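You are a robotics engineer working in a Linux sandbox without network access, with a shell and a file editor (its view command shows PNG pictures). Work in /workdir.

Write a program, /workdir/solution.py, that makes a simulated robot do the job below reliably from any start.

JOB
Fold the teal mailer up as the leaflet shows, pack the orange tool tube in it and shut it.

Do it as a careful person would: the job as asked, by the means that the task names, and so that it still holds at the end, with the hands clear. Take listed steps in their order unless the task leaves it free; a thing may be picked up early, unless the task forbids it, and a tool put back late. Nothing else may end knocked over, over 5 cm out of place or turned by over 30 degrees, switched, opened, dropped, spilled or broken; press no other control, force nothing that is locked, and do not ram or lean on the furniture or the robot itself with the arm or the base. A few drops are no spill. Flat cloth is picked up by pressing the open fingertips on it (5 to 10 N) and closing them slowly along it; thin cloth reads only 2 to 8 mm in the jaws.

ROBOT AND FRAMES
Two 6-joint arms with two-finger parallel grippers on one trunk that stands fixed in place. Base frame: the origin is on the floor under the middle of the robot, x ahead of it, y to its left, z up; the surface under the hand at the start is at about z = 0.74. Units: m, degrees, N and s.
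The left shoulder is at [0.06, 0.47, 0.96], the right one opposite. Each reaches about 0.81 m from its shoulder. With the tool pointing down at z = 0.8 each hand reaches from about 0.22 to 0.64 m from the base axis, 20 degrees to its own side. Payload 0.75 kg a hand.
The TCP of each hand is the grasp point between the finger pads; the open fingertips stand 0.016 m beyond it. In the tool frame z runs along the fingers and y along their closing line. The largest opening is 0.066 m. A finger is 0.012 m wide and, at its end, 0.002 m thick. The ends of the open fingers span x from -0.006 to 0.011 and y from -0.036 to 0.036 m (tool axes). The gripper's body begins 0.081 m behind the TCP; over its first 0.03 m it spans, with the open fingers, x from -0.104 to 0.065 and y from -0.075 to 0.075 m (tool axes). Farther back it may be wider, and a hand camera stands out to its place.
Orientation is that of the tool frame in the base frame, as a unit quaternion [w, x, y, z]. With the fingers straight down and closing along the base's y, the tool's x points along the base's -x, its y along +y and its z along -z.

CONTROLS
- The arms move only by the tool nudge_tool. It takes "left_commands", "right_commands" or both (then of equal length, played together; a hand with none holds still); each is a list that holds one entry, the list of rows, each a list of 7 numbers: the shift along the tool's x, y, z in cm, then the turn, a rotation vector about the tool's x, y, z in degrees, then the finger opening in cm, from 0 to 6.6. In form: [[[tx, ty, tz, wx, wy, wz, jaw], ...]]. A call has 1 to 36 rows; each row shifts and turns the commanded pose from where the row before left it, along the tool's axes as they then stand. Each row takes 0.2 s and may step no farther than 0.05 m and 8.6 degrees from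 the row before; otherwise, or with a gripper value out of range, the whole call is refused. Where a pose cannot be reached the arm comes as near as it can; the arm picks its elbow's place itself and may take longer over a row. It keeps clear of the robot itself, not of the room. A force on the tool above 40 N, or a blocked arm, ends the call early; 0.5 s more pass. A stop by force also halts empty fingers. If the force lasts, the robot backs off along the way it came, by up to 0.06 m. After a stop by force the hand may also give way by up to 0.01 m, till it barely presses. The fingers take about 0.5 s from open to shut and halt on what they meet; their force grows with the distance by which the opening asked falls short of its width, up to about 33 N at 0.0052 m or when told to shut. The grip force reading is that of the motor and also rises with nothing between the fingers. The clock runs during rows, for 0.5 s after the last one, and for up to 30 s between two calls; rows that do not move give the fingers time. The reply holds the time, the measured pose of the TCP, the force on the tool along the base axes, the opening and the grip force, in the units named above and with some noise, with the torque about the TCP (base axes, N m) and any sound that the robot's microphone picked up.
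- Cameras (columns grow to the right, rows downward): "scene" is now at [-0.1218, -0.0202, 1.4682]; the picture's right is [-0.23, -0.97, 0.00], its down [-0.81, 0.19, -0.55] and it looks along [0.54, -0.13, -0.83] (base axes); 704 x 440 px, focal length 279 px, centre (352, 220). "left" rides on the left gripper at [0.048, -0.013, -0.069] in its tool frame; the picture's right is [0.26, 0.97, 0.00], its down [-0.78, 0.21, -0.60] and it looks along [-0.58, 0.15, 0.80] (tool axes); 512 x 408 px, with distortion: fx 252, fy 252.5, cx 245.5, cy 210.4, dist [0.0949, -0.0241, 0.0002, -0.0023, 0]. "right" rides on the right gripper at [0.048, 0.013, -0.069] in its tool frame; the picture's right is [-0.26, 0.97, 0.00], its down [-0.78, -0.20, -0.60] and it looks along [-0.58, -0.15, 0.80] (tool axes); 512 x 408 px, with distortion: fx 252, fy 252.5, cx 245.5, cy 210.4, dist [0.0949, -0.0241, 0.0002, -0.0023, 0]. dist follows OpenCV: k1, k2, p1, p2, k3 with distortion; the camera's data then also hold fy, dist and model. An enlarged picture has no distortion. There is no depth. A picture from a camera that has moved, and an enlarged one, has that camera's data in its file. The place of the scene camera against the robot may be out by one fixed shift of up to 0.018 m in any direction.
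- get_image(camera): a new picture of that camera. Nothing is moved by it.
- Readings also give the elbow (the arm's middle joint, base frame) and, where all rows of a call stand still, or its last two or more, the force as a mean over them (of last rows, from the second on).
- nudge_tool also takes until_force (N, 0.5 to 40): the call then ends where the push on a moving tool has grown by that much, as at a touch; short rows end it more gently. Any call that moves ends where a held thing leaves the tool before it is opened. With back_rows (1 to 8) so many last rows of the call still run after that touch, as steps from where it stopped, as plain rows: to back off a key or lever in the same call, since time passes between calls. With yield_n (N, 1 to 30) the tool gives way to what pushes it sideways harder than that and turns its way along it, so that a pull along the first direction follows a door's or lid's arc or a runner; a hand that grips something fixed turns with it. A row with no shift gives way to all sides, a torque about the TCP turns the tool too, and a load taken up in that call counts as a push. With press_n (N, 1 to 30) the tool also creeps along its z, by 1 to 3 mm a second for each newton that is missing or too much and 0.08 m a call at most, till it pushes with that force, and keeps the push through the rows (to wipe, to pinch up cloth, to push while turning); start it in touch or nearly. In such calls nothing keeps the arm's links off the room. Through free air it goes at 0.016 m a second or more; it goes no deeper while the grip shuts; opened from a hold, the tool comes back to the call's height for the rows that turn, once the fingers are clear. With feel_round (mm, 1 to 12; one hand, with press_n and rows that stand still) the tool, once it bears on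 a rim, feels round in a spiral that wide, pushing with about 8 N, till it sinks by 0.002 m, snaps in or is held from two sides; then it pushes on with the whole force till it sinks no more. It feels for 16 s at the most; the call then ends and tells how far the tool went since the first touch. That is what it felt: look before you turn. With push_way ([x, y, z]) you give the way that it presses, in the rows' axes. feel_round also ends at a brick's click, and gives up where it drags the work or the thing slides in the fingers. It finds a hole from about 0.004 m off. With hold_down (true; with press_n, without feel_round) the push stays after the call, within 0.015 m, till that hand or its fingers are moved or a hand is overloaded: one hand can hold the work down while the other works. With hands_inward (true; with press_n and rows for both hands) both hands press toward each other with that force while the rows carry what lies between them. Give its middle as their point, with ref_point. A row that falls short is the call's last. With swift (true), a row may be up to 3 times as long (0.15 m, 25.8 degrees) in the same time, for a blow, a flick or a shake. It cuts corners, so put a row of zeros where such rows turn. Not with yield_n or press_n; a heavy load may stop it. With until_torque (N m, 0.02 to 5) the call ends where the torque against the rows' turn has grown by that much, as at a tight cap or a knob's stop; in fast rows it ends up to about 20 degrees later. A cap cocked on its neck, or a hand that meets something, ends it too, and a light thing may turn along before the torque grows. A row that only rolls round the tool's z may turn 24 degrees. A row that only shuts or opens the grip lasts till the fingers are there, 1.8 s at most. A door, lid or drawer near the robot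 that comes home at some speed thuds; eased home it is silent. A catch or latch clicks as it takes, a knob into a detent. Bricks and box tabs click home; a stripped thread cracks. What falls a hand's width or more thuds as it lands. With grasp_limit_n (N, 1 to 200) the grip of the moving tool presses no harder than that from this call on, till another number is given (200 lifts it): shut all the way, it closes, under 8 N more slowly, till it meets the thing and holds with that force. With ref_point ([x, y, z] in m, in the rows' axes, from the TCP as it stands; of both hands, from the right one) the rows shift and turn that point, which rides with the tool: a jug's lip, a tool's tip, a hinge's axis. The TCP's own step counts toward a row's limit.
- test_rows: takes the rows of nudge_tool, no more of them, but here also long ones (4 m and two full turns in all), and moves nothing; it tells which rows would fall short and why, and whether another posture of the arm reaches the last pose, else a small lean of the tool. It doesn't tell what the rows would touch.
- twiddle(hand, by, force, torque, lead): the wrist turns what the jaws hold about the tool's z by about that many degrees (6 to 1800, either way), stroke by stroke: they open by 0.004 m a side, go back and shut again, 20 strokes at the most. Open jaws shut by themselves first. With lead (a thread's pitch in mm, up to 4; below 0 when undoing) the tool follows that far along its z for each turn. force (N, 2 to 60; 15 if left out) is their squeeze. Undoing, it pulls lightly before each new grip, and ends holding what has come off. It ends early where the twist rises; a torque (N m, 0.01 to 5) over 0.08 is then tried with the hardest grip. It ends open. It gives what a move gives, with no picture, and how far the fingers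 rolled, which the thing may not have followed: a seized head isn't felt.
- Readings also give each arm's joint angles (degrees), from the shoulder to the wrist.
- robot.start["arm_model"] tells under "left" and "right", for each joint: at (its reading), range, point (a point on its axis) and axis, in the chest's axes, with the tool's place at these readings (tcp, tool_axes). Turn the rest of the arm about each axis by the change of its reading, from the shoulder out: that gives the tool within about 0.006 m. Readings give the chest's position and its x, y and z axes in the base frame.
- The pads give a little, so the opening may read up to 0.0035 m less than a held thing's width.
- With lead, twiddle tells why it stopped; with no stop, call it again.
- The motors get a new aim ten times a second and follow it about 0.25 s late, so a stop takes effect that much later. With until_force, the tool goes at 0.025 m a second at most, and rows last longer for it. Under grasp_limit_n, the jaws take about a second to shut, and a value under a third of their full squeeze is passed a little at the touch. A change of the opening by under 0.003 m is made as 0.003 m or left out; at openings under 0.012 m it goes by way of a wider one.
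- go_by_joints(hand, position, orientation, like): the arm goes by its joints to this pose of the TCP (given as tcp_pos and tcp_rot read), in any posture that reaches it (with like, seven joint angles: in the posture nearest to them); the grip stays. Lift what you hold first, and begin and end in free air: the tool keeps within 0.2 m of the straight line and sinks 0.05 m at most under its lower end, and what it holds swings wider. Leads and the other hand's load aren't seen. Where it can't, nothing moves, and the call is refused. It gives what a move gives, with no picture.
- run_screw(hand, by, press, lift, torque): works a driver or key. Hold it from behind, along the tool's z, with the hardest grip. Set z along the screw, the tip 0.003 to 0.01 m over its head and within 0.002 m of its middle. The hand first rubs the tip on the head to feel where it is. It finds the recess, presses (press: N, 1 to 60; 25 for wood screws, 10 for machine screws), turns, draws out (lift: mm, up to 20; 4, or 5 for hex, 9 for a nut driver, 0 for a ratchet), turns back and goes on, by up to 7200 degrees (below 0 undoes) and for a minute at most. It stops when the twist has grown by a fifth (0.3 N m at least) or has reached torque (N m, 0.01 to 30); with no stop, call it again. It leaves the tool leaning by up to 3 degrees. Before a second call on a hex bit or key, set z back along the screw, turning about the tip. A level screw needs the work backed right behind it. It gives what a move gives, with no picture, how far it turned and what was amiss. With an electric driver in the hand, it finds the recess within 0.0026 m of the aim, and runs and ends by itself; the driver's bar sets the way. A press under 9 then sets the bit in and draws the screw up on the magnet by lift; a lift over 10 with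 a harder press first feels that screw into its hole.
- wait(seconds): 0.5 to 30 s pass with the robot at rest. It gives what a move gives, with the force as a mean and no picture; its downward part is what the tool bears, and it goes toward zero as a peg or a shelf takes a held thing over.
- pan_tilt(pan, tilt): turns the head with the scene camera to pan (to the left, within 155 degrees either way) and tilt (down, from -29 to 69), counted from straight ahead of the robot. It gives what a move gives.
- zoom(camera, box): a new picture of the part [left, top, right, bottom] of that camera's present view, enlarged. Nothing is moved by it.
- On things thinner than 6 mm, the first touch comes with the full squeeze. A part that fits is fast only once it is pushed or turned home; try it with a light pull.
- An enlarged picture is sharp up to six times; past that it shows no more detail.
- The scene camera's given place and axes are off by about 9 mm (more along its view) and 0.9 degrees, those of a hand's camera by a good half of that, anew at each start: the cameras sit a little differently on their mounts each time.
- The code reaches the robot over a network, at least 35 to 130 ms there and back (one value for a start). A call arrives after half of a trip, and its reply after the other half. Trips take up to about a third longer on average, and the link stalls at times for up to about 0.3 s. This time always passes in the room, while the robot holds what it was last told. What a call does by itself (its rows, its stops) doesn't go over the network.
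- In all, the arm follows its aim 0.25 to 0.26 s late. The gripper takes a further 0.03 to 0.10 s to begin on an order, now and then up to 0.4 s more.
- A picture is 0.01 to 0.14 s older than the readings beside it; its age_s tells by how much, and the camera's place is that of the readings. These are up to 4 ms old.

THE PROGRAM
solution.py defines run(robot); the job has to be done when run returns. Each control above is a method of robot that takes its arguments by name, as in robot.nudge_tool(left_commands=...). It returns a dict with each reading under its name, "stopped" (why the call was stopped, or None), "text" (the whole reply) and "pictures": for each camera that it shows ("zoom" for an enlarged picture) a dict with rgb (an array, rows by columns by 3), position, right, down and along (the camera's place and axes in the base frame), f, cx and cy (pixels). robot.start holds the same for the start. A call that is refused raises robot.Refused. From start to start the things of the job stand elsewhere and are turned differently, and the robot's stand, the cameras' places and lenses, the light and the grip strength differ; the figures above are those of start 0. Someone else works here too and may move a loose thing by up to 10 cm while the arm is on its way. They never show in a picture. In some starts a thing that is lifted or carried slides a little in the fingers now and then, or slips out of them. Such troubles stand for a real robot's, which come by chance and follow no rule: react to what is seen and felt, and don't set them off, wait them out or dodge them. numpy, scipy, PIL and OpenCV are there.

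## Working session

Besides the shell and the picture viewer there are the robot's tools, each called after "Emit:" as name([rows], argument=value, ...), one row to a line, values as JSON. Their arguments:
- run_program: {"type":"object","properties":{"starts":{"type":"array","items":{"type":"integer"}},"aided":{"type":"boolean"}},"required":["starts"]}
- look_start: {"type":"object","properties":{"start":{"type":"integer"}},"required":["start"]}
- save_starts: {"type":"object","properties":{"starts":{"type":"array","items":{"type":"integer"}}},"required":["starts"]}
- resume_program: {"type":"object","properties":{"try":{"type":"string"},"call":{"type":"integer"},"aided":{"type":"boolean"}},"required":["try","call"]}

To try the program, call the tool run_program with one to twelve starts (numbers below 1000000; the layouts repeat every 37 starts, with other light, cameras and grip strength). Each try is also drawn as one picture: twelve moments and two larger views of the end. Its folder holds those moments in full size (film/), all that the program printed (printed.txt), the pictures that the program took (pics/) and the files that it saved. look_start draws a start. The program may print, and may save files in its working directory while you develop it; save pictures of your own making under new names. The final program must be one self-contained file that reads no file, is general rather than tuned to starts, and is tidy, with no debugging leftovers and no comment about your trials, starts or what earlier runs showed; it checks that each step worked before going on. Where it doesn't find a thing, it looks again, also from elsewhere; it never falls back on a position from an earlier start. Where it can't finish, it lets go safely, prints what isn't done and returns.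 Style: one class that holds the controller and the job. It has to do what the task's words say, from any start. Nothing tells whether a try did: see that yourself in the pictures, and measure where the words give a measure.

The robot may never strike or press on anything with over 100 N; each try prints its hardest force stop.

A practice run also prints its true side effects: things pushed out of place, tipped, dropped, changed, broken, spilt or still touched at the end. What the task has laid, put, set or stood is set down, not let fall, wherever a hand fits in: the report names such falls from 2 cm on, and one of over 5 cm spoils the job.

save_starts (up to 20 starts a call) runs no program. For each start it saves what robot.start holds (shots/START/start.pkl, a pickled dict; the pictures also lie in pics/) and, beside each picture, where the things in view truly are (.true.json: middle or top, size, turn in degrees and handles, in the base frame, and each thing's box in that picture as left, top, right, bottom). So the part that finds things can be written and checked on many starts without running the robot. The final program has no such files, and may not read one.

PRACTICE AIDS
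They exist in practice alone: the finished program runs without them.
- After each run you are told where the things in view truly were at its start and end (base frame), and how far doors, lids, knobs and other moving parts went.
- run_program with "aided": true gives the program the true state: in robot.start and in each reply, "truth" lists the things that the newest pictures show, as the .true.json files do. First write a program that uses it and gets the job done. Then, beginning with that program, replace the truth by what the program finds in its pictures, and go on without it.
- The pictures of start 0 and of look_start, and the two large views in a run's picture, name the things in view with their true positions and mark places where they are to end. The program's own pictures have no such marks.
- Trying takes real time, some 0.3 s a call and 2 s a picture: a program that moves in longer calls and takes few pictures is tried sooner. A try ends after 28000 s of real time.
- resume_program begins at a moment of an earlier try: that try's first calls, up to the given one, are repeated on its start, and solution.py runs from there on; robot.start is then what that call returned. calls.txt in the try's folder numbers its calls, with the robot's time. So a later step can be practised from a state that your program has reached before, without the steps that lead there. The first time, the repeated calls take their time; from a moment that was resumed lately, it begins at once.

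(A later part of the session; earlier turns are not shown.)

```bash
cd /workdir && cat build.py
```

```text
"""merge ctl/see/ops/job into the one-class file final.py"""
import re,ast,sys
HEAD='''"""Fold the teal mailer, pack the orange tube in it and shut it.

The arms are first measured against the flat blank. From then on a model of the card's panels is fitted to a new picture
after every step, and the next step is chosen from what that shows. Each crease is bent so far past its angle that it
springs back to it.
"""
from collections import Counter
from itertools import product

import cv2
import numpy as np
from scipy.ndimage import map_coordinates
from scipy.optimize import least_squares
from scipy.spatial.transform import Rotation
'''
def parts(f):
    s=open(f).read(); s=re.sub(r'^(from|import) .*\n','',s,flags=re.M)
    top,_,rest=re.split(r'^(class \w+.*:)\n',s,flags=re.M); body,_,tail=rest.partition('\n\ndef run(')
    return top.strip('\n'),body.strip('\n'),tail
(ct,cb,_),(st,sb,_),(ot,ob,_),(jt,jb,tail)=map(parts,('ctl.py','see.py','ops.py','job.py'))
cb=cb.replace('    DROOP = 1\n\n','').replace('self.DROOP * ','')
init,_,job=jb.partition('\n\n    # ---'); job='    # ---'+job
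s=HEAD+'\n'+ct+'\n\n\n'+st+'\n'+ot+'\n\n\nclass Job:\n    """The two arms, the cameras, and the steps of the job."""\n\n'+'\n\n'.join((init,cb,sb,ob,job))+'\n\n\ndef run('+tail
s=re.sub(r'^ *self\.(note|seen)\(.*\n','',s,flags=re.M)
ast.parse(s); open('final.py','w').write(s); print(len(s.split('\n')),'lines; longest',max(map(len,s.split('\n'))))
```

```bash
cd /workdir && sed -n 420,800p final.py
```

```text
        fault = self.fault[hand]
        foot = Rotation.from_rotvec(fault[9:12]).as_matrix()
        for _ in range(5):
            q = inverse(hand, shoulder(hand) + foot.T @ (tip - R @ TIP - fault[6:9] - shoulder(hand)), foot.T @ R, near)
            if q is None:
                break
            q -= fault[:6]
            if (Q_LOW < q).all() and (q < Q_HIGH).all():
                return q
            beyond = q[3] - np.clip(q[3], Q_LOW[3] + 0.02, Q_HIGH[3] - 0.02)
            R = self.true_tcp(hand, q + beyond * np.array([0, 0, 0, -1, 0, np.cos(q[4])]), fault)[1]
        raise RuntimeError(f'the {hand} hand cannot reach {tip.round(3)}')

    def resync(self):
        """Take the measured poses as the commanded ones, as the robot does after a stop."""
        for h in SIDE:
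            self.sent[h] = self.halted(h)
            self.relax(h)

    def relax(self, hand):
        """Let the hand's next move begin where it is, without a push."""
        self.goal[hand] = (*self.true_tip(hand), self.joints(hand))
        self.push[hand], self.drift[hand], self.trim[hand] = np.zeros(3), np.zeros(6), np.zeros(6)

    def sag(self, hand, q):
        """How far each joint hangs behind its aim from the arm's weight, and from friction."""
        _, R, axes, points = forward(hand, q)
        moment = 0.88 * (points[2] - points[0]) + 1.44 * (points[3] - points[0]) + 0.103 * R[:, 2] - 0.014 * R[:, 0]
        load = 9.81 * np.cross(axes[1], Z) @ moment
        return (np.radians([-0.02, -0.175 * load, -0.35, 0.05, -0.17, -0.08]),
                np.radians([0.14, 0.52 + 0.075 * load, 0.42, 0.17, 0.18, 0.15]))

    def halted(self, hand):
        """The pose that the robot aims at after a stop."""
        q = self.joints(hand)
        return forward(hand, q + 0.67 * self.sag(hand, q)[0])[:2]

    def command(self, hand, tip, q):
        """The pose to ask for, so that the soft, rubbing joints end at these angles and the fingertips push as wanted."""
        _, _, axes, points = forward(hand, q)
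        droop, friction = self.sag(hand, q)
        give = np.cross(axes, tip - points) @ self.push[hand] / SERVO
        return forward(hand, q + self.trim[hand] + droop + self.drift[hand] * friction + give)[:2]

    def row(self, hand):
        (p0, R0), (p, R) = self.sent[hand], self.command(hand, *self.goal[hand][::2])
        step, twist = p - p0, np.degrees(rotvec(R0.T @ R))
        share = 1 / max(1, np.linalg.norm(step) / 0.049, np.linalg.norm(twist) / 8.5)
        self.sent[hand] = p0 + share * step, R0 @ turn(twist, share)
        return [float(a) for a in (*(100 * share * R0.T @ step), *(share * twist), self.jaw[hand] / 10)]

    def jump(self, hand, way, near=UPRIGHT):
        """Go by the joints; this also ties the commanded pose to a known one."""
        tip, R = way[:2]
        q = self.solve(hand, tip, R, near)
        self.drift[hand], self.push[hand], self.trim[hand] = np.sign(q - self.joints(hand)), np.zeros(3), np.zeros(6)
        aim = self.command(hand, tip, q)
        x, y, z, w = map(float, Rotation.from_matrix(aim[1]).as_quat())
        like = np.insert(np.degrees(q) * READ_SIGN[hand], 2, 0)
        self.reply = self.robot.go_by_joints(hand=hand, position=[float(a) for a in aim[0]], orientation=[w, x, y, z],
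                                             like=[float(a) for a in like])
        if self.reply['stopped']:
            self.resync()
            raise RuntimeError(self.reply['stopped'])
        self.sent[hand], self.goal[hand] = aim, (tip, R, q)

    def plan(self, ways, speed, spin):
        """Cut each hand's way into steps of one row: (tip, R, joints, jaw, the leg's last jaw, push)."""
        legs = {}
        for h, way in ways.items():
            last, legs[h] = (*self.goal[h][:2], self.jaw[h], self.push[h]), []
            for point in way:
                twist = np.degrees(rotvec(last[1].T @ point[1]))
                need = max(5000 * np.linalg.norm(point[0] - last[0]) / speed, 5 * np.linalg.norm(twist) / spin,
                           np.linalg.norm(point[3] - last[3]) / 6, abs(point[2] - last[2]) / 22, 1)
                legs[h].append([last, point, twist, int(np.ceil(need - 1e-6))])
                last = point
        if len({len(leg) for leg in legs.values()}) == 1:
            for together in zip(*legs.values()):
                count = max(leg[3] for leg in together)
                for leg in together:
                    leg[3] = count
        steps = {h: [] for h in legs}
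        for h in legs:
            q = self.goal[h][2]
            for a, b, twist, count in legs[h]:
                for k in np.arange(1, count + 1) / count:
                    tip, R = a[0] + (b[0] - a[0]) * k, a[1] @ turn(twist, k)
                    q = self.solve(h, tip, R, q)
                    steps[h].append((tip, R, q, a[2] + (b[2] - a[2]) * k, b[2], a[3] + (b[3] - a[3]) * k))
        return steps

    def move(self, ways, speed=150, hold=0, spin=33, trim=None, **options):
        """Lead the hands through their lists of waypoints, in step where the lists are equally long.

        With trim, that share of the present error is added to what the hands lean against a load; else that fades."""
        steps = self.plan(ways, speed, spin)
        total = max(map(len, steps.values())) + hold
        trims = {h: (self.trim[h], np.zeros(6) if trim is None else
                     np.clip(self.trim[h] + trim * (self.goal[h][2] - self.joints(h)), -MOST_TRIM, MOST_TRIM)) for h in steps}
        first = 0
        while first < total:
            rows = {h: [] for h in steps}
            for h in steps:
                for i in range(first, min(first + 36, total)):
                    tip, R, q, jaw, last_jaw, self.push[h] = steps[h][min(i, len(steps[h]) - 1)]
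                    self.drift[h] = np.clip(self.drift[h] + (q - self.goal[h][2]) / 0.002, -1, 1)
                    self.trim[h] = trims[h][0] + (trims[h][1] - trims[h][0]) * min(1, (i + 1) / min(len(steps[h]), 4))
                    self.goal[h] = tip, R, q
                    if abs(jaw - last_jaw) < 3.5 or jaw < 12 and last_jaw < self.jaw[h]:
                        self.jaw[h] = last_jaw
                    elif abs(jaw - self.jaw[h]) > 3.5 and jaw >= 12:
                        self.jaw[h] = jaw
                    rows[h].append(self.row(h))
            self.reply = self.robot.nudge_tool(**{h + '_commands': [r] for h, r in rows.items()}, **options)
            stop = self.reply['stopped']
            self.clicks += self.reply['text'].partition('heard:')[2].count('click')
            if not stop:
                first += 36
            elif 'left the tool' in stop:      # card that springs off a finger counts as a lost hold: go on from there
                first += int(stop.split()[3]) - 1
                total = max(total, first + 2)
                for h in SIDE:
                    self.sent[h] = self.halted(h)
                    steps.setdefault(h, [(*self.goal[h], self.jaw[h], self.jaw[h], self.push[h])])
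                    trims.setdefault(h, (self.trim[h], self.trim[h]))
            else:
                self.resync()
                raise RuntimeError(stop)

    def stay(self, hand):
        return *self.goal[hand][:2], self.jaw[hand], self.push[hand]

    def miss(self, hand):
        return 1000 * np.linalg.norm(self.true_tip(hand)[0] - self.goal[hand][0])

    def width(self, hand):
        return 1000 * self.reply[hand + '_grip_width']

    def within_reach(self, hand, way, near=UPRIGHT):
        """Whether the hand can follow a way without stretching the arm or coming to a joint's end."""
        joints = [near]
        try:
            for point in way:
                joints.append(self.solve(hand, *point[:2], joints[-1]))
        except RuntimeError:
            return False
        joints = np.degrees(joints[1:])
        return joints[:, 2].min() > 35 and np.abs(joints[:, 3:]).max() < 165 and np.abs(np.diff(joints, axis=0)).max() < 110

    def follow(self, hand, way, speed=40, rounds=3):
        """Follow waypoints one call at a time, making up for what the load bends the arm."""
        for point in way:
            self.move({hand: [point]}, speed, 1, 25, trim=0.8)
        for _ in range(rounds):
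            if self.miss(hand) > 1.5:
                self.move({hand: [self.stay(hand)]}, hold=1, trim=0.8)

    def base(self, hand, p, R, jaw=0):
        flip = np.diag([1., SIDE[hand], 1])
        return flip @ p + TABLE * Z, flip @ R @ flip, jaw, np.zeros(3)

    def home(self, hand, q):
        """The hand's resting place out at its own side, with the wrist as in these joint angles."""
        p, R = self.true_tcp(hand, np.r_[np.radians([-15 * SIDE[hand], -5, 112]), q[3:]], self.fault[hand])
        return p + R @ TIP, R, self.jaw[hand], np.zeros(3)

    def rise(self, hand, mm, way=Z):
        tip, R, _ = self.goal[hand]
        return tip + way * mm / 1000, R, self.jaw[hand], np.zeros(3)

    def reach(self, ways, speed=150, near=UPRIGHT):
        """Take up each hand's posture out at its own side, then bring it in along its way."""
        for h, way in ways.items():
            q = self.solve(h, *way[-1][:2], near)
            for point in way[::-1]:
                q = self.solve(h, *point[:2], q)
            try:
                self.jump(h, self.home(h, q), q)
            except self.robot.Refused:
                self.jump(h, self.home(h, REST))
                self.jump(h, self.home(h, q), q)
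        self.move(ways, speed, 1)

    def leave(self, *hands, up=70, way=Z):
        self.move({h: [self.rise(h, up, way), self.home(h, self.goal[h][2])] for h in hands})

    # ------------------------------------------------------ the mailer's frame

    def at(self, hand, p, R, jaw=0, push=(0, 0, 0), finger=0, pose=None):
        """A waypoint in the mailer's frame (mm), written for the left hand and mirrored for the right.

        p is where the middle of the fingertips goes, or with finger = +-1 the tip on that side of the tool's y."""
        origin, axes = pose or (self.origin, self.axes)
        frame = axes * [self.end, SIDE[hand], 1]
        p = np.array(p, float) - R[:, 1] * finger * (jaw / 2 + 1.5)
        return origin + frame @ p / 1000, frame @ R * [1, self.end * SIDE[hand], 1], jaw, frame @ push

    def where(self, hand, finger=0):
        """The measured place of a fingertip, in the terms of at()."""
        tip, R = self.true_tip(hand)
        across = R[:, 1] * finger * self.end * SIDE[hand] * (self.width(hand) / 2 + 1.5)
        return (1000 * (tip - self.origin) + across) @ self.axes * [self.end, SIDE[hand], 1]

    # ---------------------------------------------------------------- seeing

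    def picture(self, points=None):
        """A new picture of the scene camera, enlarged round these points, and where that camera truly is."""
        if points is None:
            picture = self.wide = self.robot.get_image(camera='scene')['pictures']['scene']
        else:
            place, view = self.true_camera('scene', self.wide, None, self.fault['scene'])
            pixels, size = project(self.wide, (points - place) @ view), np.array(self.wide['rgb'].shape[1::-1])
            half = size * np.clip(((np.ptp(pixels, axis=0) + 18) / size).max(), 1 / 6, 1) / 2
            middle = np.clip((pixels.min(0) + pixels.max(0)) / 2, half, size - half)
            picture = self.robot.zoom(camera='scene', box=[float(a) for a in (*(middle - half), *(middle + half))])['pictures']['zoom']
        return colours(picture), self.true_camera('scene', picture, None, self.fault['scene'])

    def true_camera(self, name, picture, q, fault):
        place, view = camera_pose(picture)
        tilt = Rotation.from_rotvec(fault[-3:]).as_matrix()
        if name == 'scene':
            return place + fault[:3], tilt @ view
        (p, R), (true_p, true_R) = forward(name, q)[:2], self.true_tcp(name, q, fault)
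        return true_p + true_R @ ((place - p) @ R + fault[12:15]), true_R @ tilt @ R.T @ view

    def extent(self, pose=None):
        origin, axes = pose or (self.origin, self.axes)
        return origin + np.vstack(corners(self.angles)) @ axes.T / 1000

    def find_blank(self, headings):
        """Search the whole bench for the flat mailer, turning the head if need be."""
        for pan in (0, 25, -25):
            if pan != self.pan:
                self.pan, self.reply = pan, self.robot.pan_tilt(pan=pan, tilt=55)
            (self.origin, self.axes), score = search(*self.picture(), self.origin, FLAT, headings)
            if score > 0.4:
                return
        raise RuntimeError('the mailer is not to be seen')

    def sight(self, name):
        """Take a picture of the flat blank and keep it for finding out how the robot's readings err."""
        if name == 'scene':
            picture, q = self.picture(self.extent())[0], None
        else:
            picture, q = colours(self.robot.get_image(camera=name)['pictures'][name]), self.joints(name)
        self.sights.append(dict(name=name, picture=picture, q=q, place=len(self.places) - 1, merit=0))
        self.match(self.sights[-1], anew=True)

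    def match(self, sight, anew=False):
        """Fit the blank in a kept picture; keep the best fit as its pose in that camera's axes, with its weight."""
        picture = sight['picture']
        camera = self.true_camera(sight['name'], picture, sight['q'], self.fault[sight['name']])
        poses = [(self.origin, self.axes)]
        if anew:
            poses.append(search(picture, camera, self.origin, FLAT, heading_of(self.axes) + np.arange(-10, 11, 4))[0])
        for pose in poses:
            result = fit(picture, camera, pose, FLAT, doubts([30, 30, 30, 5, 5, 5]), (24, 16, 12, 8, 5, 3, 3, 3)[0 if anew else 3:])
            if share(result) > 0.65 and merit(result) > max(50, sight['merit']):
                (origin, axes), lever = result[0], np.eye(6)
                lever[:3, 3:] = np.radians(np.cross(np.eye(3), 1000 * (origin - camera[0]) @ axes).T)
                spread = result[4][:6, :6] + lever @ np.diag([0.3] * 3 + [0.05] * 3) ** 2 @ lever.T * (sight['name'] != 'scene')
                sight.update(merit=merit(result), pose=((origin - camera[0]) @ camera[1], camera[1].T @ axes),
                             weight=np.linalg.inv(np.linalg.cholesky(spread)))

    def adjust(self):
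        """Find the errors of both arms and all cameras, and the blank's places, that best explain all sights."""
        doubt = np.r_[ARM_DOUBT, ARM_DOUBT, SCENE_DOUBT]
        good = [sight for sight in self.sights if sight['merit']]

        def split(x):
            return dict(left=x[:18], right=x[18:36], scene=x[36:42]), x[42:].reshape(-1, 3)

        def errors(x):
            (fault, places), rows = split(x), [x[:42] / doubt]
            for sight in good:
                p, R = self.true_camera(sight['name'], sight['picture'], sight['q'], fault[sight['name']])
                (*place, heading), (shift, tilt) = places[sight['place']], sight['pose']
                axes = turn(Z, heading)
                miss = sight['weight'] @ np.r_[1000 * (p + R @ shift - [*place, TABLE]) @ axes, np.degrees(rotvec(axes.T @ R @ tilt))]
                rows.append(miss / (1 + miss @ miss / 25) ** 0.25)
            return np.concatenate(rows)

        x = np.concatenate([self.fault['left'], self.fault['right'], self.fault['scene'], *self.places])
        x = least_squares(errors, x, x_scale=np.r_[doubt, np.tile([0.01, 0.01, 1], len(self.places))], max_nfev=12, ftol=1e-3).x
        self.fault, places = split(x)
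        self.places = list(places)
        self.origin, self.axes = np.array([*places[-1][:2], TABLE]), turn(Z, places[-1][2])

    def calibrate(self, *rounds):
        """Look at the flat blank through every camera, and learn from that how the arms' readings err."""
        for _ in range(3):
            first = len(self.sights)
            self.places.append(np.r_[self.origin[:2], heading_of(self.axes)])
            self.sight('scene')
            for views, near in rounds:
                for place, leaning in views:
                    ways = {h: [self.base(h, np.array(place) / 1000, lean(*leaning), 66)] for h in SIDE}
                    if place == views[0][0]:
                        self.reach(ways, near=near)
                    else:
                        self.move(ways, hold=1)
                    for h in SIDE:
                        self.sight(h)
                self.leave(*SIDE, up=1)
            self.sight('scene')
            before, after = self.sights[first], self.sights[-1]
            if before['merit'] and after['merit'] and np.linalg.norm(before['pose'][0] - after['pose'][0]) < 0.012:
                break
            del self.sights[first:], self.places[-1]
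            self.find_blank(range(-90, 91, 5))
        else:
            raise RuntimeError('the blank cannot be measured')
        for _ in range(2):
            self.adjust()
            for sight in self.sights[first:]:
                self.match(sight)
        self.adjust()

    def measure(self, pose, angles, creases, loose):
        """Fit the mailer in a new picture from this pose and these angles, and from each guess at the named creases."""
        view, doubt = self.picture(self.extent(pose)), doubts([8, 8, 0.3, 0.2, 0.2, 2.5], 3, loose)
        best = fit(*view, pose, angles, doubt)
        for crease in creases:
            pose, angles = best[:2]
            best = max(best, *(fit(*view, pose, {**angles, **guess}, doubt, (12, 7, 4, 3))
                               for guess in self.guesses(crease)), key=merit)
        best = fit(*view, *best[:2], doubts([4, 4, 0.3, 0.2, 0.2, 1], 2), (4, 3, 3))
        return *best, view

    def look(self, *creases):
        """Measure where the mailer is and how it is folded; the named creases may stand at any angle."""
        loose = {name for crease in creases for name in self.guesses(crease)[0]}
        best = self.measure((self.origin, self.axes), self.angles, creases, loose)
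        if share(best) < (0.75 if creases else 0.6):
            view, headings = self.picture(), heading_of(self.axes) + np.arange(-45, 46, 5)
            shapes = [self.angles] + [{**self.angles, **self.guesses(crease)[0]} for crease in creases[:1]]
            best = max(best, *(self.measure(search(*view, self.origin, shape, headings)[0], shape, creases, loose)
                               for shape in shapes), key=merit)
            if share(best) < 0.55:
                raise RuntimeError('the mailer is not to be seen')
        (origin, axes), angles, spread = best[0], best[1], dict(zip(PANELS, np.diag(best[4])[6:]))
        self.origin, self.axes = np.array([*origin[:2], TABLE]), turn(Z, heading_of(axes))
        self.angles.update({name: angles[name] for name in PANELS if name in loose or spread[name] < 2})
        for hand in filter(self.rolled, SIDE):
            self.angles.update({hand + ' top': 92, hand + ' inner': 87})
        if 'lid' in loose and angles['lid'] > 48:
            self.angles['lid'] = lid_angle(*best[5], (origin, axes))

    def rolled(self, hand):
        """A side wall stays upright only when its flap is down inside the ears."""
        return self.angles[hand + ' outer'] > 83

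    @staticmethod
    def guesses(crease):
        """Angles from which to fit a crease, the lid with its flap, or the creases of a hand's side; first as folded."""
        if crease in SIDE:
            return [{crease + ' outer': outer, crease + ' top': bend, crease + ' inner': bend}
                    for outer, bend in [(90, 90), *product(range(0, 73, 18), range(0, 61, 15))]]
        if crease == 'lid':
            return [{'lid': lid, 'tuck': tuck} for lid, tuck in [(91, 89), (80, 96), (70, 102), (0, 0), *product(range(0, 71, 14), (45, 70))]]
        return [{crease: angle} for angle in (84, 96, 108, *range(-48 if 'ear' in crease else 0, 80, 12))]

    def spot_tube(self, near, lifted=0, axes=None):
        """The likeliest pose of the tube (x is toward its cap) about a place and mm above the table, or None.

        In the box, shade can look like the black cap, so there it takes the axes that the tube is known to have."""
        view = self.picture(near + lifted / 1000 * Z + block((-0.12, -0.12, 0), (0.12, 0.12, 0.03)))
        headings = range(0, 360, 12) if axes is None else heading_of(axes) + np.arange(-24, 25, 12)
        (place, axes), _ = search_tube(*view, near, headings, lifted, self.wood)
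        pose, score = search_tube(*view, place, heading_of(axes) + np.arange(-8, 9, 2), lifted, self.wood)
        return pose if score > (0.28 if np.linalg.norm(pose[0] - near) < 0.035 else 0.42) else None

    def find_tube(self):
        """Look for the tube where it was last, then all over the bench."""
        places = [np.array([x, y, TABLE]) for x in (0.5, 0.3) for y in (0.12, 0.4, -0.2)]
        for near in [self.tube[0], *places] if self.tube else places:
            boxed = all(map(self.rolled, SIDE)) and np.linalg.norm(near - self.origin) < 0.04
            pose = self.spot_tube(near, 3, self.tube[1]) if boxed else self.spot_tube(near)
            if pose and np.linalg.norm(pose[0] - near) > 0.05:
                pose = self.spot_tube(pose[0])
```

```bash
cd /workdir && sed -n 800,1130p final.py
```

```text
                pose = self.spot_tube(pose[0])
            if pose:
                self.tube = pose
                return
        raise RuntimeError('the tube is not to be seen')

    def study_bench(self):
        """Find the gap at the bench's left edge, how near the leaflet's foot comes, and how red the wood looks."""
        picture, camera = self.picture(block((0.28, -0.15, TABLE), (0.74, 0.42, TABLE)))
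        high, low = (from_above(picture, camera, image) for image in (picture['rgb'].max(2), picture['rgb'].min(2)))
        x, y = GRID[:, 0, 0], GRID[0, :, 1]
        dark = np.convolve((high < 55)[(x > 0.28) & (x < 0.6)].mean(0), [0.25, 0.5, 0.25], 'same') * (np.abs(y - 0.22) < 0.18)
        gap = (dark > 0.6 * dark.max()) & (np.abs(y - y[dark.argmax()]) < 0.012)
        self.gap = y[gap].mean() if dark.max() > 0.2 else 0.27
        white = cv2.morphologyEx(((low > 0.8 * high) & (low > 140)).astype('u1'), cv2.MORPH_CLOSE, np.ones((3, 3)))
        white = cv2.morphologyEx(white, cv2.MORPH_OPEN, np.ones((9, 9)))[:, np.abs(y) < 0.1].any(1) & (x > 0.45)
        self.foot = x[white].min() if white.any() else x[-1]
        warm = from_above(picture, camera, warmth(picture))[(x > 0.28) & (x < 0.7)][:, (y > -0.15) & (y < self.gap)]
        self.wood = np.median(warm[warm > 0.3])

    # --------------------------------------------------- holding and sliding

    def approach(self, ways, **options):
        """Bring hands near the mailer, and make sure that it is still where it was."""
        self.reach(ways, **options)
        self.check_place(8, 4)

    def check_place(self, mm, degrees):
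        origin, axes = self.origin, self.axes
        self.look()
        if 1000 * np.linalg.norm(self.origin - origin) > mm or abs(heading_of(axes.T @ self.axes)) > degrees:
            raise RuntimeError('the mailer has been moved')

    def slant(self):
        """How far to the front a hand goes for each mm up, so as to pass a standing lid that leans over the box."""
        return 0.3 * (self.angles['back wall'] > 60)

    def hold_down(self, spots, force):
        """Set closed fingertips on the card and press from the height at which they touch it; gives those heights."""
        def way(hand, up, push=0):
            spot, R = spots[hand]
            return self.at(hand, spot + up * Z - self.end * self.slant() * max(up - 6, 0) * X, R, 0, -push * Z)

        self.approach({h: [way(h, 87), way(h, 60)] for h in spots})
        self.move({h: [way(h, 11)] for h in spots}, 100, 1)
        self.move({h: [way(h, 5.5 * abs(spots[h][1][2, 0]), 7)] for h in spots}, 30, 2)
        heights = {h: np.clip(self.where(h)[2] - spots[h][0][2] - 1, -3, 4) for h in spots}
        self.move({h: [way(h, heights[h], force)] for h in spots}, hold=1)
        return heights

    def hold(self, hand, spot, leaning, force=15):
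        self.hold_down({hand: (spot, lean(*leaning))}, force)
        self.holder = hand
        self.look()

    def let_go(self, *hands):
        self.move({h: [self.rise(h, 1), self.rise(h, 10)] for h in hands}, 40)
        self.holder = None
        self.leave(*hands, way=Z - self.slant() * self.axes[:, 0])

    def back_off(self):
        """Open the jaws a little and draw each hand back along its fingers, then home; the one that holds goes last."""
        for hand, attempt in product(sorted(SIDE, key=lambda h: h == self.holder), range(5)):
            self.relax(hand)
            tip, R, q = self.goal[hand]
            if np.linalg.norm(tip - self.home(hand, q)[0]) < 0.04:
                continue
            jaw = min(self.width(hand) + 16, 66) if self.width(hand) > self.jaw[hand] + 1 else self.jaw[hand]
            ways = {hand: [(tip + 0.002 * Z, R, jaw, 0 * Z), (tip + 0.01 * Z - 0.06 * R[:, 2], R, jaw, 0 * Z)]}
            if self.holder == OTHER[hand]:
                ways[self.holder] = [(*self.stay(self.holder)[:3], -8 * Z)]
            try:
                if attempt == 0 and self.jaw[hand] == 0 and self.width(hand) > 22:      # the tube is set down first
                    self.move({hand: [(np.r_[tip[:2], TABLE + 0.014], R, 0, 0 * Z)]}, 40, until_force=20)
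                elif attempt < 4:
                    self.move(ways, 50, grasp_limit_n=200)
                    self.leave(hand, up=60)
                else:
                    self.jump(hand, self.home(hand, REST))
            except (RuntimeError, self.robot.Refused) as trouble:
                print(f'While backing off: {trouble}')
        self.holder = None

    def holds(self, hand):
        """The places and leans at which a hand may press on the mailer as it is folded now, the best first."""
        leanings = (90, 20, 90), (110, 32, 90), (90, 8, 90), (130, 40, 110), (55, 30, 90)
        if self.rolled(hand):
            return product([(-15, 90, 57)], ((105, 25, 90), *leanings))
        if self.angles[hand + ' outer'] > 15:
            return [FLOOR_HOLD]
        if self.angles['back wall'] > 15:
            return product([(0, 170, 3), (35, 170, 3), (-35, 170, 3)], leanings)
        return product([*((u, 115, 3) for u in (0, 40, -40, 80, -80)), (170, 100, 3), (170, 60, 3)], leanings)

    def slide(self, x, y):
        """Drag the mailer square to the robot at this place, with a hand on each side."""
        start, heading = self.origin, heading_of(self.axes)
        early = np.sign(start[0] - x)      # turn it where it is farthest from the leaflet
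        poses = [(start + (k + early * k * (1 - k)) * ([x, y, TABLE] - start), turn(Z, (1 - k) * heading))
                 for k in np.linspace(0, 1, 7)]
        spots = {}
        for hand in SIDE:
            for place, leaning in self.holds(hand):
                way = [self.at(hand, place, lean(*leaning), 0, -7 * Z, pose=pose) for pose in poses]
                nearest = min(tip[0] - 0.1 * R[0, 2] - np.abs(R[0, :2]) @ [0.022, 0.077] for tip, R, *_ in way)
                if nearest > 0.206 and self.within_reach(hand, way):      # the gripper's rail stays off the robot's deck
                    spots[hand] = place, lean(*leaning)
                    break
            else:
                return self.tug(OTHER[hand], np.clip(x - start[0], -0.07, 0.07))
        heights = self.hold_down(spots, 8)
        press = lambda h, pose: self.at(h, spots[h][0] + heights[h] * Z, spots[h][1], 0, -8 * Z, pose=pose)
        self.move({h: [press(h, pose) for pose in poses[1:]] for h in SIDE}, 50, 2)
        self.origin, self.axes = poses[-1]
        lead = np.zeros(3)      # the arms are soft, so they have to aim beyond the place
        for _ in range(4):
            self.look()
            miss = self.misplaced(x, y)
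            if (np.abs(miss) < [3, 2.5, 1]).all():
                break
            lead = np.clip(lead - miss, -16, 16)
            pose = poses[-1][0] + [*lead[:2] / 1000, 0], turn(Z, lead[2])
            self.move({h: [press(h, pose)] for h in SIDE}, 30, 2)
        self.move({h: [(np.r_[self.true_tip(h)[0][:2], self.goal[h][0][2]], *self.stay(h)[1:])] for h in SIDE})
        self.let_go(*SIDE)

    def tug(self, hand, dx):
        """Shift the mailer with one hand, where the other one finds no hold on it."""
        self.hold(hand, (-12, 60, 3), FLOOR_HOLD[1], 8)
        self.drag(dx, hand)
        self.let_go(hand)

    def drag(self, dx, *hands):
        """Shift the mailer ahead with the holds that these hands have on it."""
        before = self.true_tip(self.holder)[0]
        light = {h: (*self.stay(h)[1:3], -9 * Z * (h == self.holder)) for h in hands}      # a finger that presses hard digs in
        self.move({h: [(self.goal[h][0] + k * dx * X, *light[h]) for k in (0, 1)] for h in hands}, 50, 2, trim=0)
        self.origin = self.origin + (self.true_tip(self.holder)[0] - before) * [1, 1, 0]

    def misplaced(self, x, y):
        return np.r_[1000 * (self.origin[:2] - [x, y]), heading_of(self.axes)]

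    def pry(self, hand, hinge, length, top, R, near=UPRIGHT):
        """Push the lower finger against a flat panel's outer edge and carry that edge up by friction."""
        finger = np.sign(R[1, 1])

        def spot(r, z, inward=0, down=0):
            return self.at(hand, (hinge[0], hinge[1] + r, z), R, 66, (0, -inward, -down), finger)

        self.reach({hand: [spot(length + 10, 80), spot(length + 9, 10)]}, near=near)
        self.move({hand: [spot(length + 7, 2), spot(length + 6, -2, 0, 3)]}, 30, 2)
        z = self.where(hand, finger)[2]
        self.move({hand: [spot(length - 1.5, z - 0.8, 4, 1), spot(length - 1.5, z - 0.8, 9)]}, 20, 2)
        give, r = self.where(hand, finger)[1] - hinge[1] - length, length - 1.5      # the whole mailer gives a little
        arc = [(a, np.interp(a, [20, 50], [9, 3])) for a in (4, 9, 14, 20, *np.linspace(28, top, 4))]
        self.move({hand: [spot(give + r * cos(a) + 1.5 * sin(a), z + 1.5 + r * sin(a) - 1.5 * cos(a), f * cos(a), f * sin(a))
                          for a, f in arc]}, 30, 5)
        self.move({hand: [spot((r + 12) * cos(top), (r + 12) * sin(top)), spot(length + 15, 25)]}, 80)

    # ------------------------------------------------------ the end walls

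    def fork(self, hand, wall, r, v, behind, jaw=66, push=(0, 0, 0), lag=0):
        """The outer fingertip behind the wall at that angle, the hand reaching in from the side."""
        rise, swing = (np.interp(wall, (0, 20, 45, 75, 115, 140), row) for row in (
            (34, 28, 10, 0, 0, -5), (0, 3, 22, 30, 31, 32)))
        F = turn(-Y, wall)
        R = turn(-Y, wall - lag) @ turn(X, rise) @ turn(Z, -swing) @ lean(90, 90)
        return self.at(hand, np.array([56.5, 0, 1.5]) + F @ [r, v, -behind], R, jaw, F @ push, finger=1)

    def fold_wall(self, end):
        self.end = ENDS[end]
        self.hold('right', *(((-16, 10, 3), (0, 0, -168), 21) if end == 'back' else ((14, 22, 3), (40, 4, -3))))
        self.raise_wall('left', end + ' wall', f'left {end} ear')
        if end == 'back':      # the lid is off the table now, so there is room to come away from the robot's deck
            self.drag(0.375 - self.origin[0], *SIDE)
        self.tip_wall('left')
        self.press_wall('right', end + ' wall', self.overfold[end])
        self.overfold[end] += 4      # in case that it has to be done again

    def raise_wall(self, hand, wall, ear):
        """Pry the ear up, lift the wall by it, then get a finger behind the wall itself and grip it."""
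        way = lambda a, v, behind=2, r=42, jaw=66: self.fork(hand, a, r, v, behind, jaw, lag=min(a / 4, 5, 16 - a / 3))
        first = np.clip(self.angles[wall] - 8 + 1.1 * min(self.angles[ear], 0), 9, 55)
        if self.angles[wall] > 15:
            self.reach({hand: [way(first, 200, -50, 90), way(first, 165)]}, near=-UPRIGHT)
        else:
            if self.angles[ear] < 9.5:
                self.pry(hand, (78, 90.5), 53.5, 36, lean(90, 15))
                self.leave(hand, up=30)
                self.look(ear)
                if self.angles[ear] < 9.5:
                    raise RuntimeError(f'the {ear} did not come up')
            self.reach({hand: [way(0, 200, -60, 38), way(0, 165, -14, 38)]}, near=-UPRIGHT)
            self.move({hand: [way(0, 145, -5, 38), way(0, 120, -2, 38), way(0, 89, -1, 38)]}, 50, 1)
            self.move({hand: [way(a, 88, r=38) for a in (10, 20, 30, 42)]}, 25, 3)
            self.move({hand: [way(20, 92)]}, 30)
        self.move({hand: [way(first, 96), way(first, 76)]}, 30, 1)
        arc = ((25, 76), (40, 76, 2, 42, 55), (55, 76, 2, 43, 32), (62, 76, 2, 43, 12))
        self.follow(hand, [way(*a) for a in arc if a[0] > first], rounds=2)
        self.move({hand: [way(62, 76, 3, 43, 0)]}, hold=3, trim=0)
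        if self.width(hand) < 1:
            raise RuntimeError(f'the {wall} is not in the jaws')

    def on_wall(self, hand):
        """How far the fingertips are from the end wall's crease, and at what angle."""
        u, _, z = self.where(hand) - [56.5, 0, 1.5]
        return np.hypot(u, z), np.degrees(np.arctan2(z, u))

    def tip_wall(self, hand):
        """Lead the gripped wall past the upright; the push toward its crease keeps the floor on the table."""
        def way(a, r=43):
            down, lag, drive = (np.interp(a, (55, 80, 100, 140), row) for row in ((2, 18, 20, 10), (-5, -8, -4, 8), (1, 4, 6, 10)))
            return self.fork(hand, a, r, 77, 1.5, 0, (-down, 0, drive), lag)

        holder = OTHER[hand]
        self.move({hand: [way(70), way(82)]}, 20, 1, 20)
        self.move({holder: [self.rise(holder, 1), self.rise(holder, 10)]}, 40)
        self.holder = None
        tip, R, _ = self.goal[holder]
        self.move({holder: [(tip + self.axes @ step, R, 0, 0 * Z) for step in ([-0.02, 0, 0.07], [-0.03, 0.18 * SIDE[holder], 0.1])]})
        self.leave(holder, up=10)
        r = np.clip(self.on_wall(hand)[0], 35, 43)
        self.move({hand: [way(a, r) for a in (95, 108, 122, 135)]}, 20, 1, 20)

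    def press_wall(self, hand, wall, most):
        """Take the tipped wall over from the other hand and press it so far that it springs back to upright."""
        def way(a, force=0, gap=0, r=43, ahead=0):
            return self.at(hand, np.array([56.5, 0, 1.5]) + turn(-Y, a) @ [r, v, -2 - gap], R, 0, (-ahead, 0, -force), pose=pose)

        def reached():      # the card's middle lies 5.8 mm under the fingertips' middle
            self.angles.update(unbent)
            self.check_place(25, 12)
            r, angle = self.on_wall(hand)
            self.angles[wall] = angle + np.degrees(5.8 / r)
            return self.angles[wall]

        other, R, dwell = OTHER[hand], lean(65, 20), 0
        unbent = {name: angle for name, angle in self.angles.items() if 'wall' not in name}
        v, force = (22, 9) if wall == 'front wall' else (-10, 13)      # the front wall has a notch in its middle
        if self.width(other) < 1:
            raise RuntimeError(f'the {wall} has slipped from the jaws')
        self.angles[wall] = 130
        self.look()
        pose, gripped = (self.origin, self.axes), np.clip(self.on_wall(other)[0], 33, 45)
        self.reach({hand: [self.at(hand, (50, 170, 150), R), self.at(hand, (45, v, 80), R), way(133, 0, 14)]})
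        self.move({hand: [way(134), way(139, 12, ahead=5)]}, 30)
        # From a steep wall the mailer would shoot away under one finger, so the other hand follows with a light grip.
        follower, self.angles[wall] = self.fork(other, 145, gripped, 77, 1.5, 0, (-6, 0, 0), 16), 142
        for push in (16, 21, 25):
            self.move({hand: [way(146, push, ahead=5)], other: [follower]}, 10, 3, grasp_limit_n=10)
            angle = reached()
            if angle > 141.5:
                break
        pose = self.origin, self.axes
        self.move({hand: [way(147, push, ahead=2), way(148, force + 3)],
                   other: [self.fork(other, 145, *place, 9, 16, lag=16) for place in ((gripped, 77), (85, 155))]}, 80, grasp_limit_n=200)
        self.leave(other, up=30)
        self.angles[wall] = 148
        for _ in range(10):
            self.move({hand: [way(most + 3, force)]}, 25, 6)
            short = most - reached()
            dwell += int(short < 1.5) + int(short < -3)
            if dwell >= 4:
                break
            force = np.clip(force + 0.9 * np.clip(short, -4, 5), 3, 27)
        pose, r = (self.origin, self.axes), np.clip(self.on_wall(hand)[0], 32, 43)
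        self.move({hand: [way(135, 6, r=r), way(120, 2, r=r), way(100, r=r + 2), way(85), way(80, 0, 10)]}, 30)
        self.angles.update({**unbent, wall: 88})
        self.move({hand: [self.at(hand, (85, 60, 70), R), self.at(hand, (85, 190, 130), R)]})
        self.leave(hand, up=10)

    def nudge_wall(self, end, to):
        """Push a standing wall in or out to an angle; the crease's friction keeps part of that."""
        hand, now = 'left', self.angles[end + ' wall']
        R, side = turn(-Y, 84) @ turn(Z, -33) @ lean(90, 90), np.sign(to - now)

        def way(wall, v, r=40, push=0):
            F = turn(-Y, wall)
            return self.at(hand, np.array([56.5, 0, 1.5]) + F @ [r, v, -3 * side], R, 0, F @ Z * push * side)

        self.hold('right', (-12, 22, 3), (140, 7, 183))
        self.end, clear = ENDS[end], now - 24 * side
        self.reach({hand: [way(clear, 200, 125), way(clear, 140, 80)]}, near=-UPRIGHT)
        self.move({hand: [way(clear, 72)]}, 80)
        self.move({hand: [way(to, 72, push=3)]}, 30, 8)
        self.move({hand: [way(now - 12 * side, 72)]}, 15)
        self.move({hand: [way(clear, 72), way(clear, 150, 85)]}, 80)
        self.leave(hand, up=30)
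        self.let_go('right')

    def fold_ear(self, hand, end):
        """Sweep the ear inward with one finger, low down so that its wall stays put, then pinch it to the wall."""
        def way(n, v, jaw, r=24, wall=84, push=(0, 0, 0)):
            F = turn(-Y, wall)
            R = turn(-Y, 85) @ turn(Z, -32) @ lean(90, 90)
            return self.at(hand, np.array([56.5, 0, 1.5]) + F @ [r, v, n], R, jaw, F @ push, -1)

        self.hold(OTHER[hand], (-12, 22, 3), (140, 7, 183))
        self.end, ear = ENDS[end], min(self.angles[f'{hand} {end} ear'], 0)
        back = 53 * sin(ear) - 14
        self.reach({hand: [way(0, 200, 0, 130), way(back, 180, 0, 80)]}, near=-UPRIGHT)
        self.move({hand: [way(back, 170, 0, 55), way(back, 90 + 38 * cos(ear), 0)]}, 100, 1)
        for a in ((back / 2, 130, 0), (4, 133, 14), (19, 127, 30), (29, 115, 42), (32, 100, 46), (30, 86, 44, 25), (22, 75, 36, 26)):
            self.move({hand: [way(*a)]}, 35, 1)
        self.move({hand: [way(3, 75, 0, 26, 89, (0, -3, 0))]}, hold=3)
        self.move({hand: [way(22, 74, 36, 25, 89), way(26, 100, 36, 25, 89), way(24, 160, 36, 75)]}, 60)
        self.leave(hand, up=30)
        self.let_go(OTHER[hand])

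    # ----------------------------------------------------- the side walls

    @staticmethod
    def astride(tilt, pitch):
        """The tool across a side wall, leaning outward, its camera bracket toward the front."""
        return lean(90, tilt) @ turn(Y, pitch) @ turn(Z, 180)

    def roller(self, hand, outer, bend, r, push, s=42, tilt=None, jaw=None):
        """One fingertip on the side flap's last panel and the other behind its outer wall, at these crease angles."""
        way = lambda a: np.array([0, cos(a), sin(a)])
        hinge = np.array([-26, 93.5, 1.5])
        inner = hinge + 53.5 * way(outer) + 7 * way(outer + bend / 2) + s * way(outer + bend) - 2 * way(outer + bend + 90)
        if tilt is None:
            span = inner - (hinge + r * way(outer) - 2 * way(outer + 90))
            tilt, jaw = np.degrees(np.arctan2(span[2], -span[1])), np.linalg.norm(span) - 1.5
        return self.at(hand, inner, self.astride(max(tilt, 5), 11), jaw, (0, *push), finger=1)

    def fold_side(self, hand):
        self.hold(OTHER[hand], *FLOOR_HOLD)
        clicks = self.clicks
        if self.rolled(hand):
            self.reach({hand: [self.at(hand, (-26, v, z), self.astride(5, 11), 30) for v, z in ((190, 130), (90, 75))]}, near=-UPRIGHT)
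```

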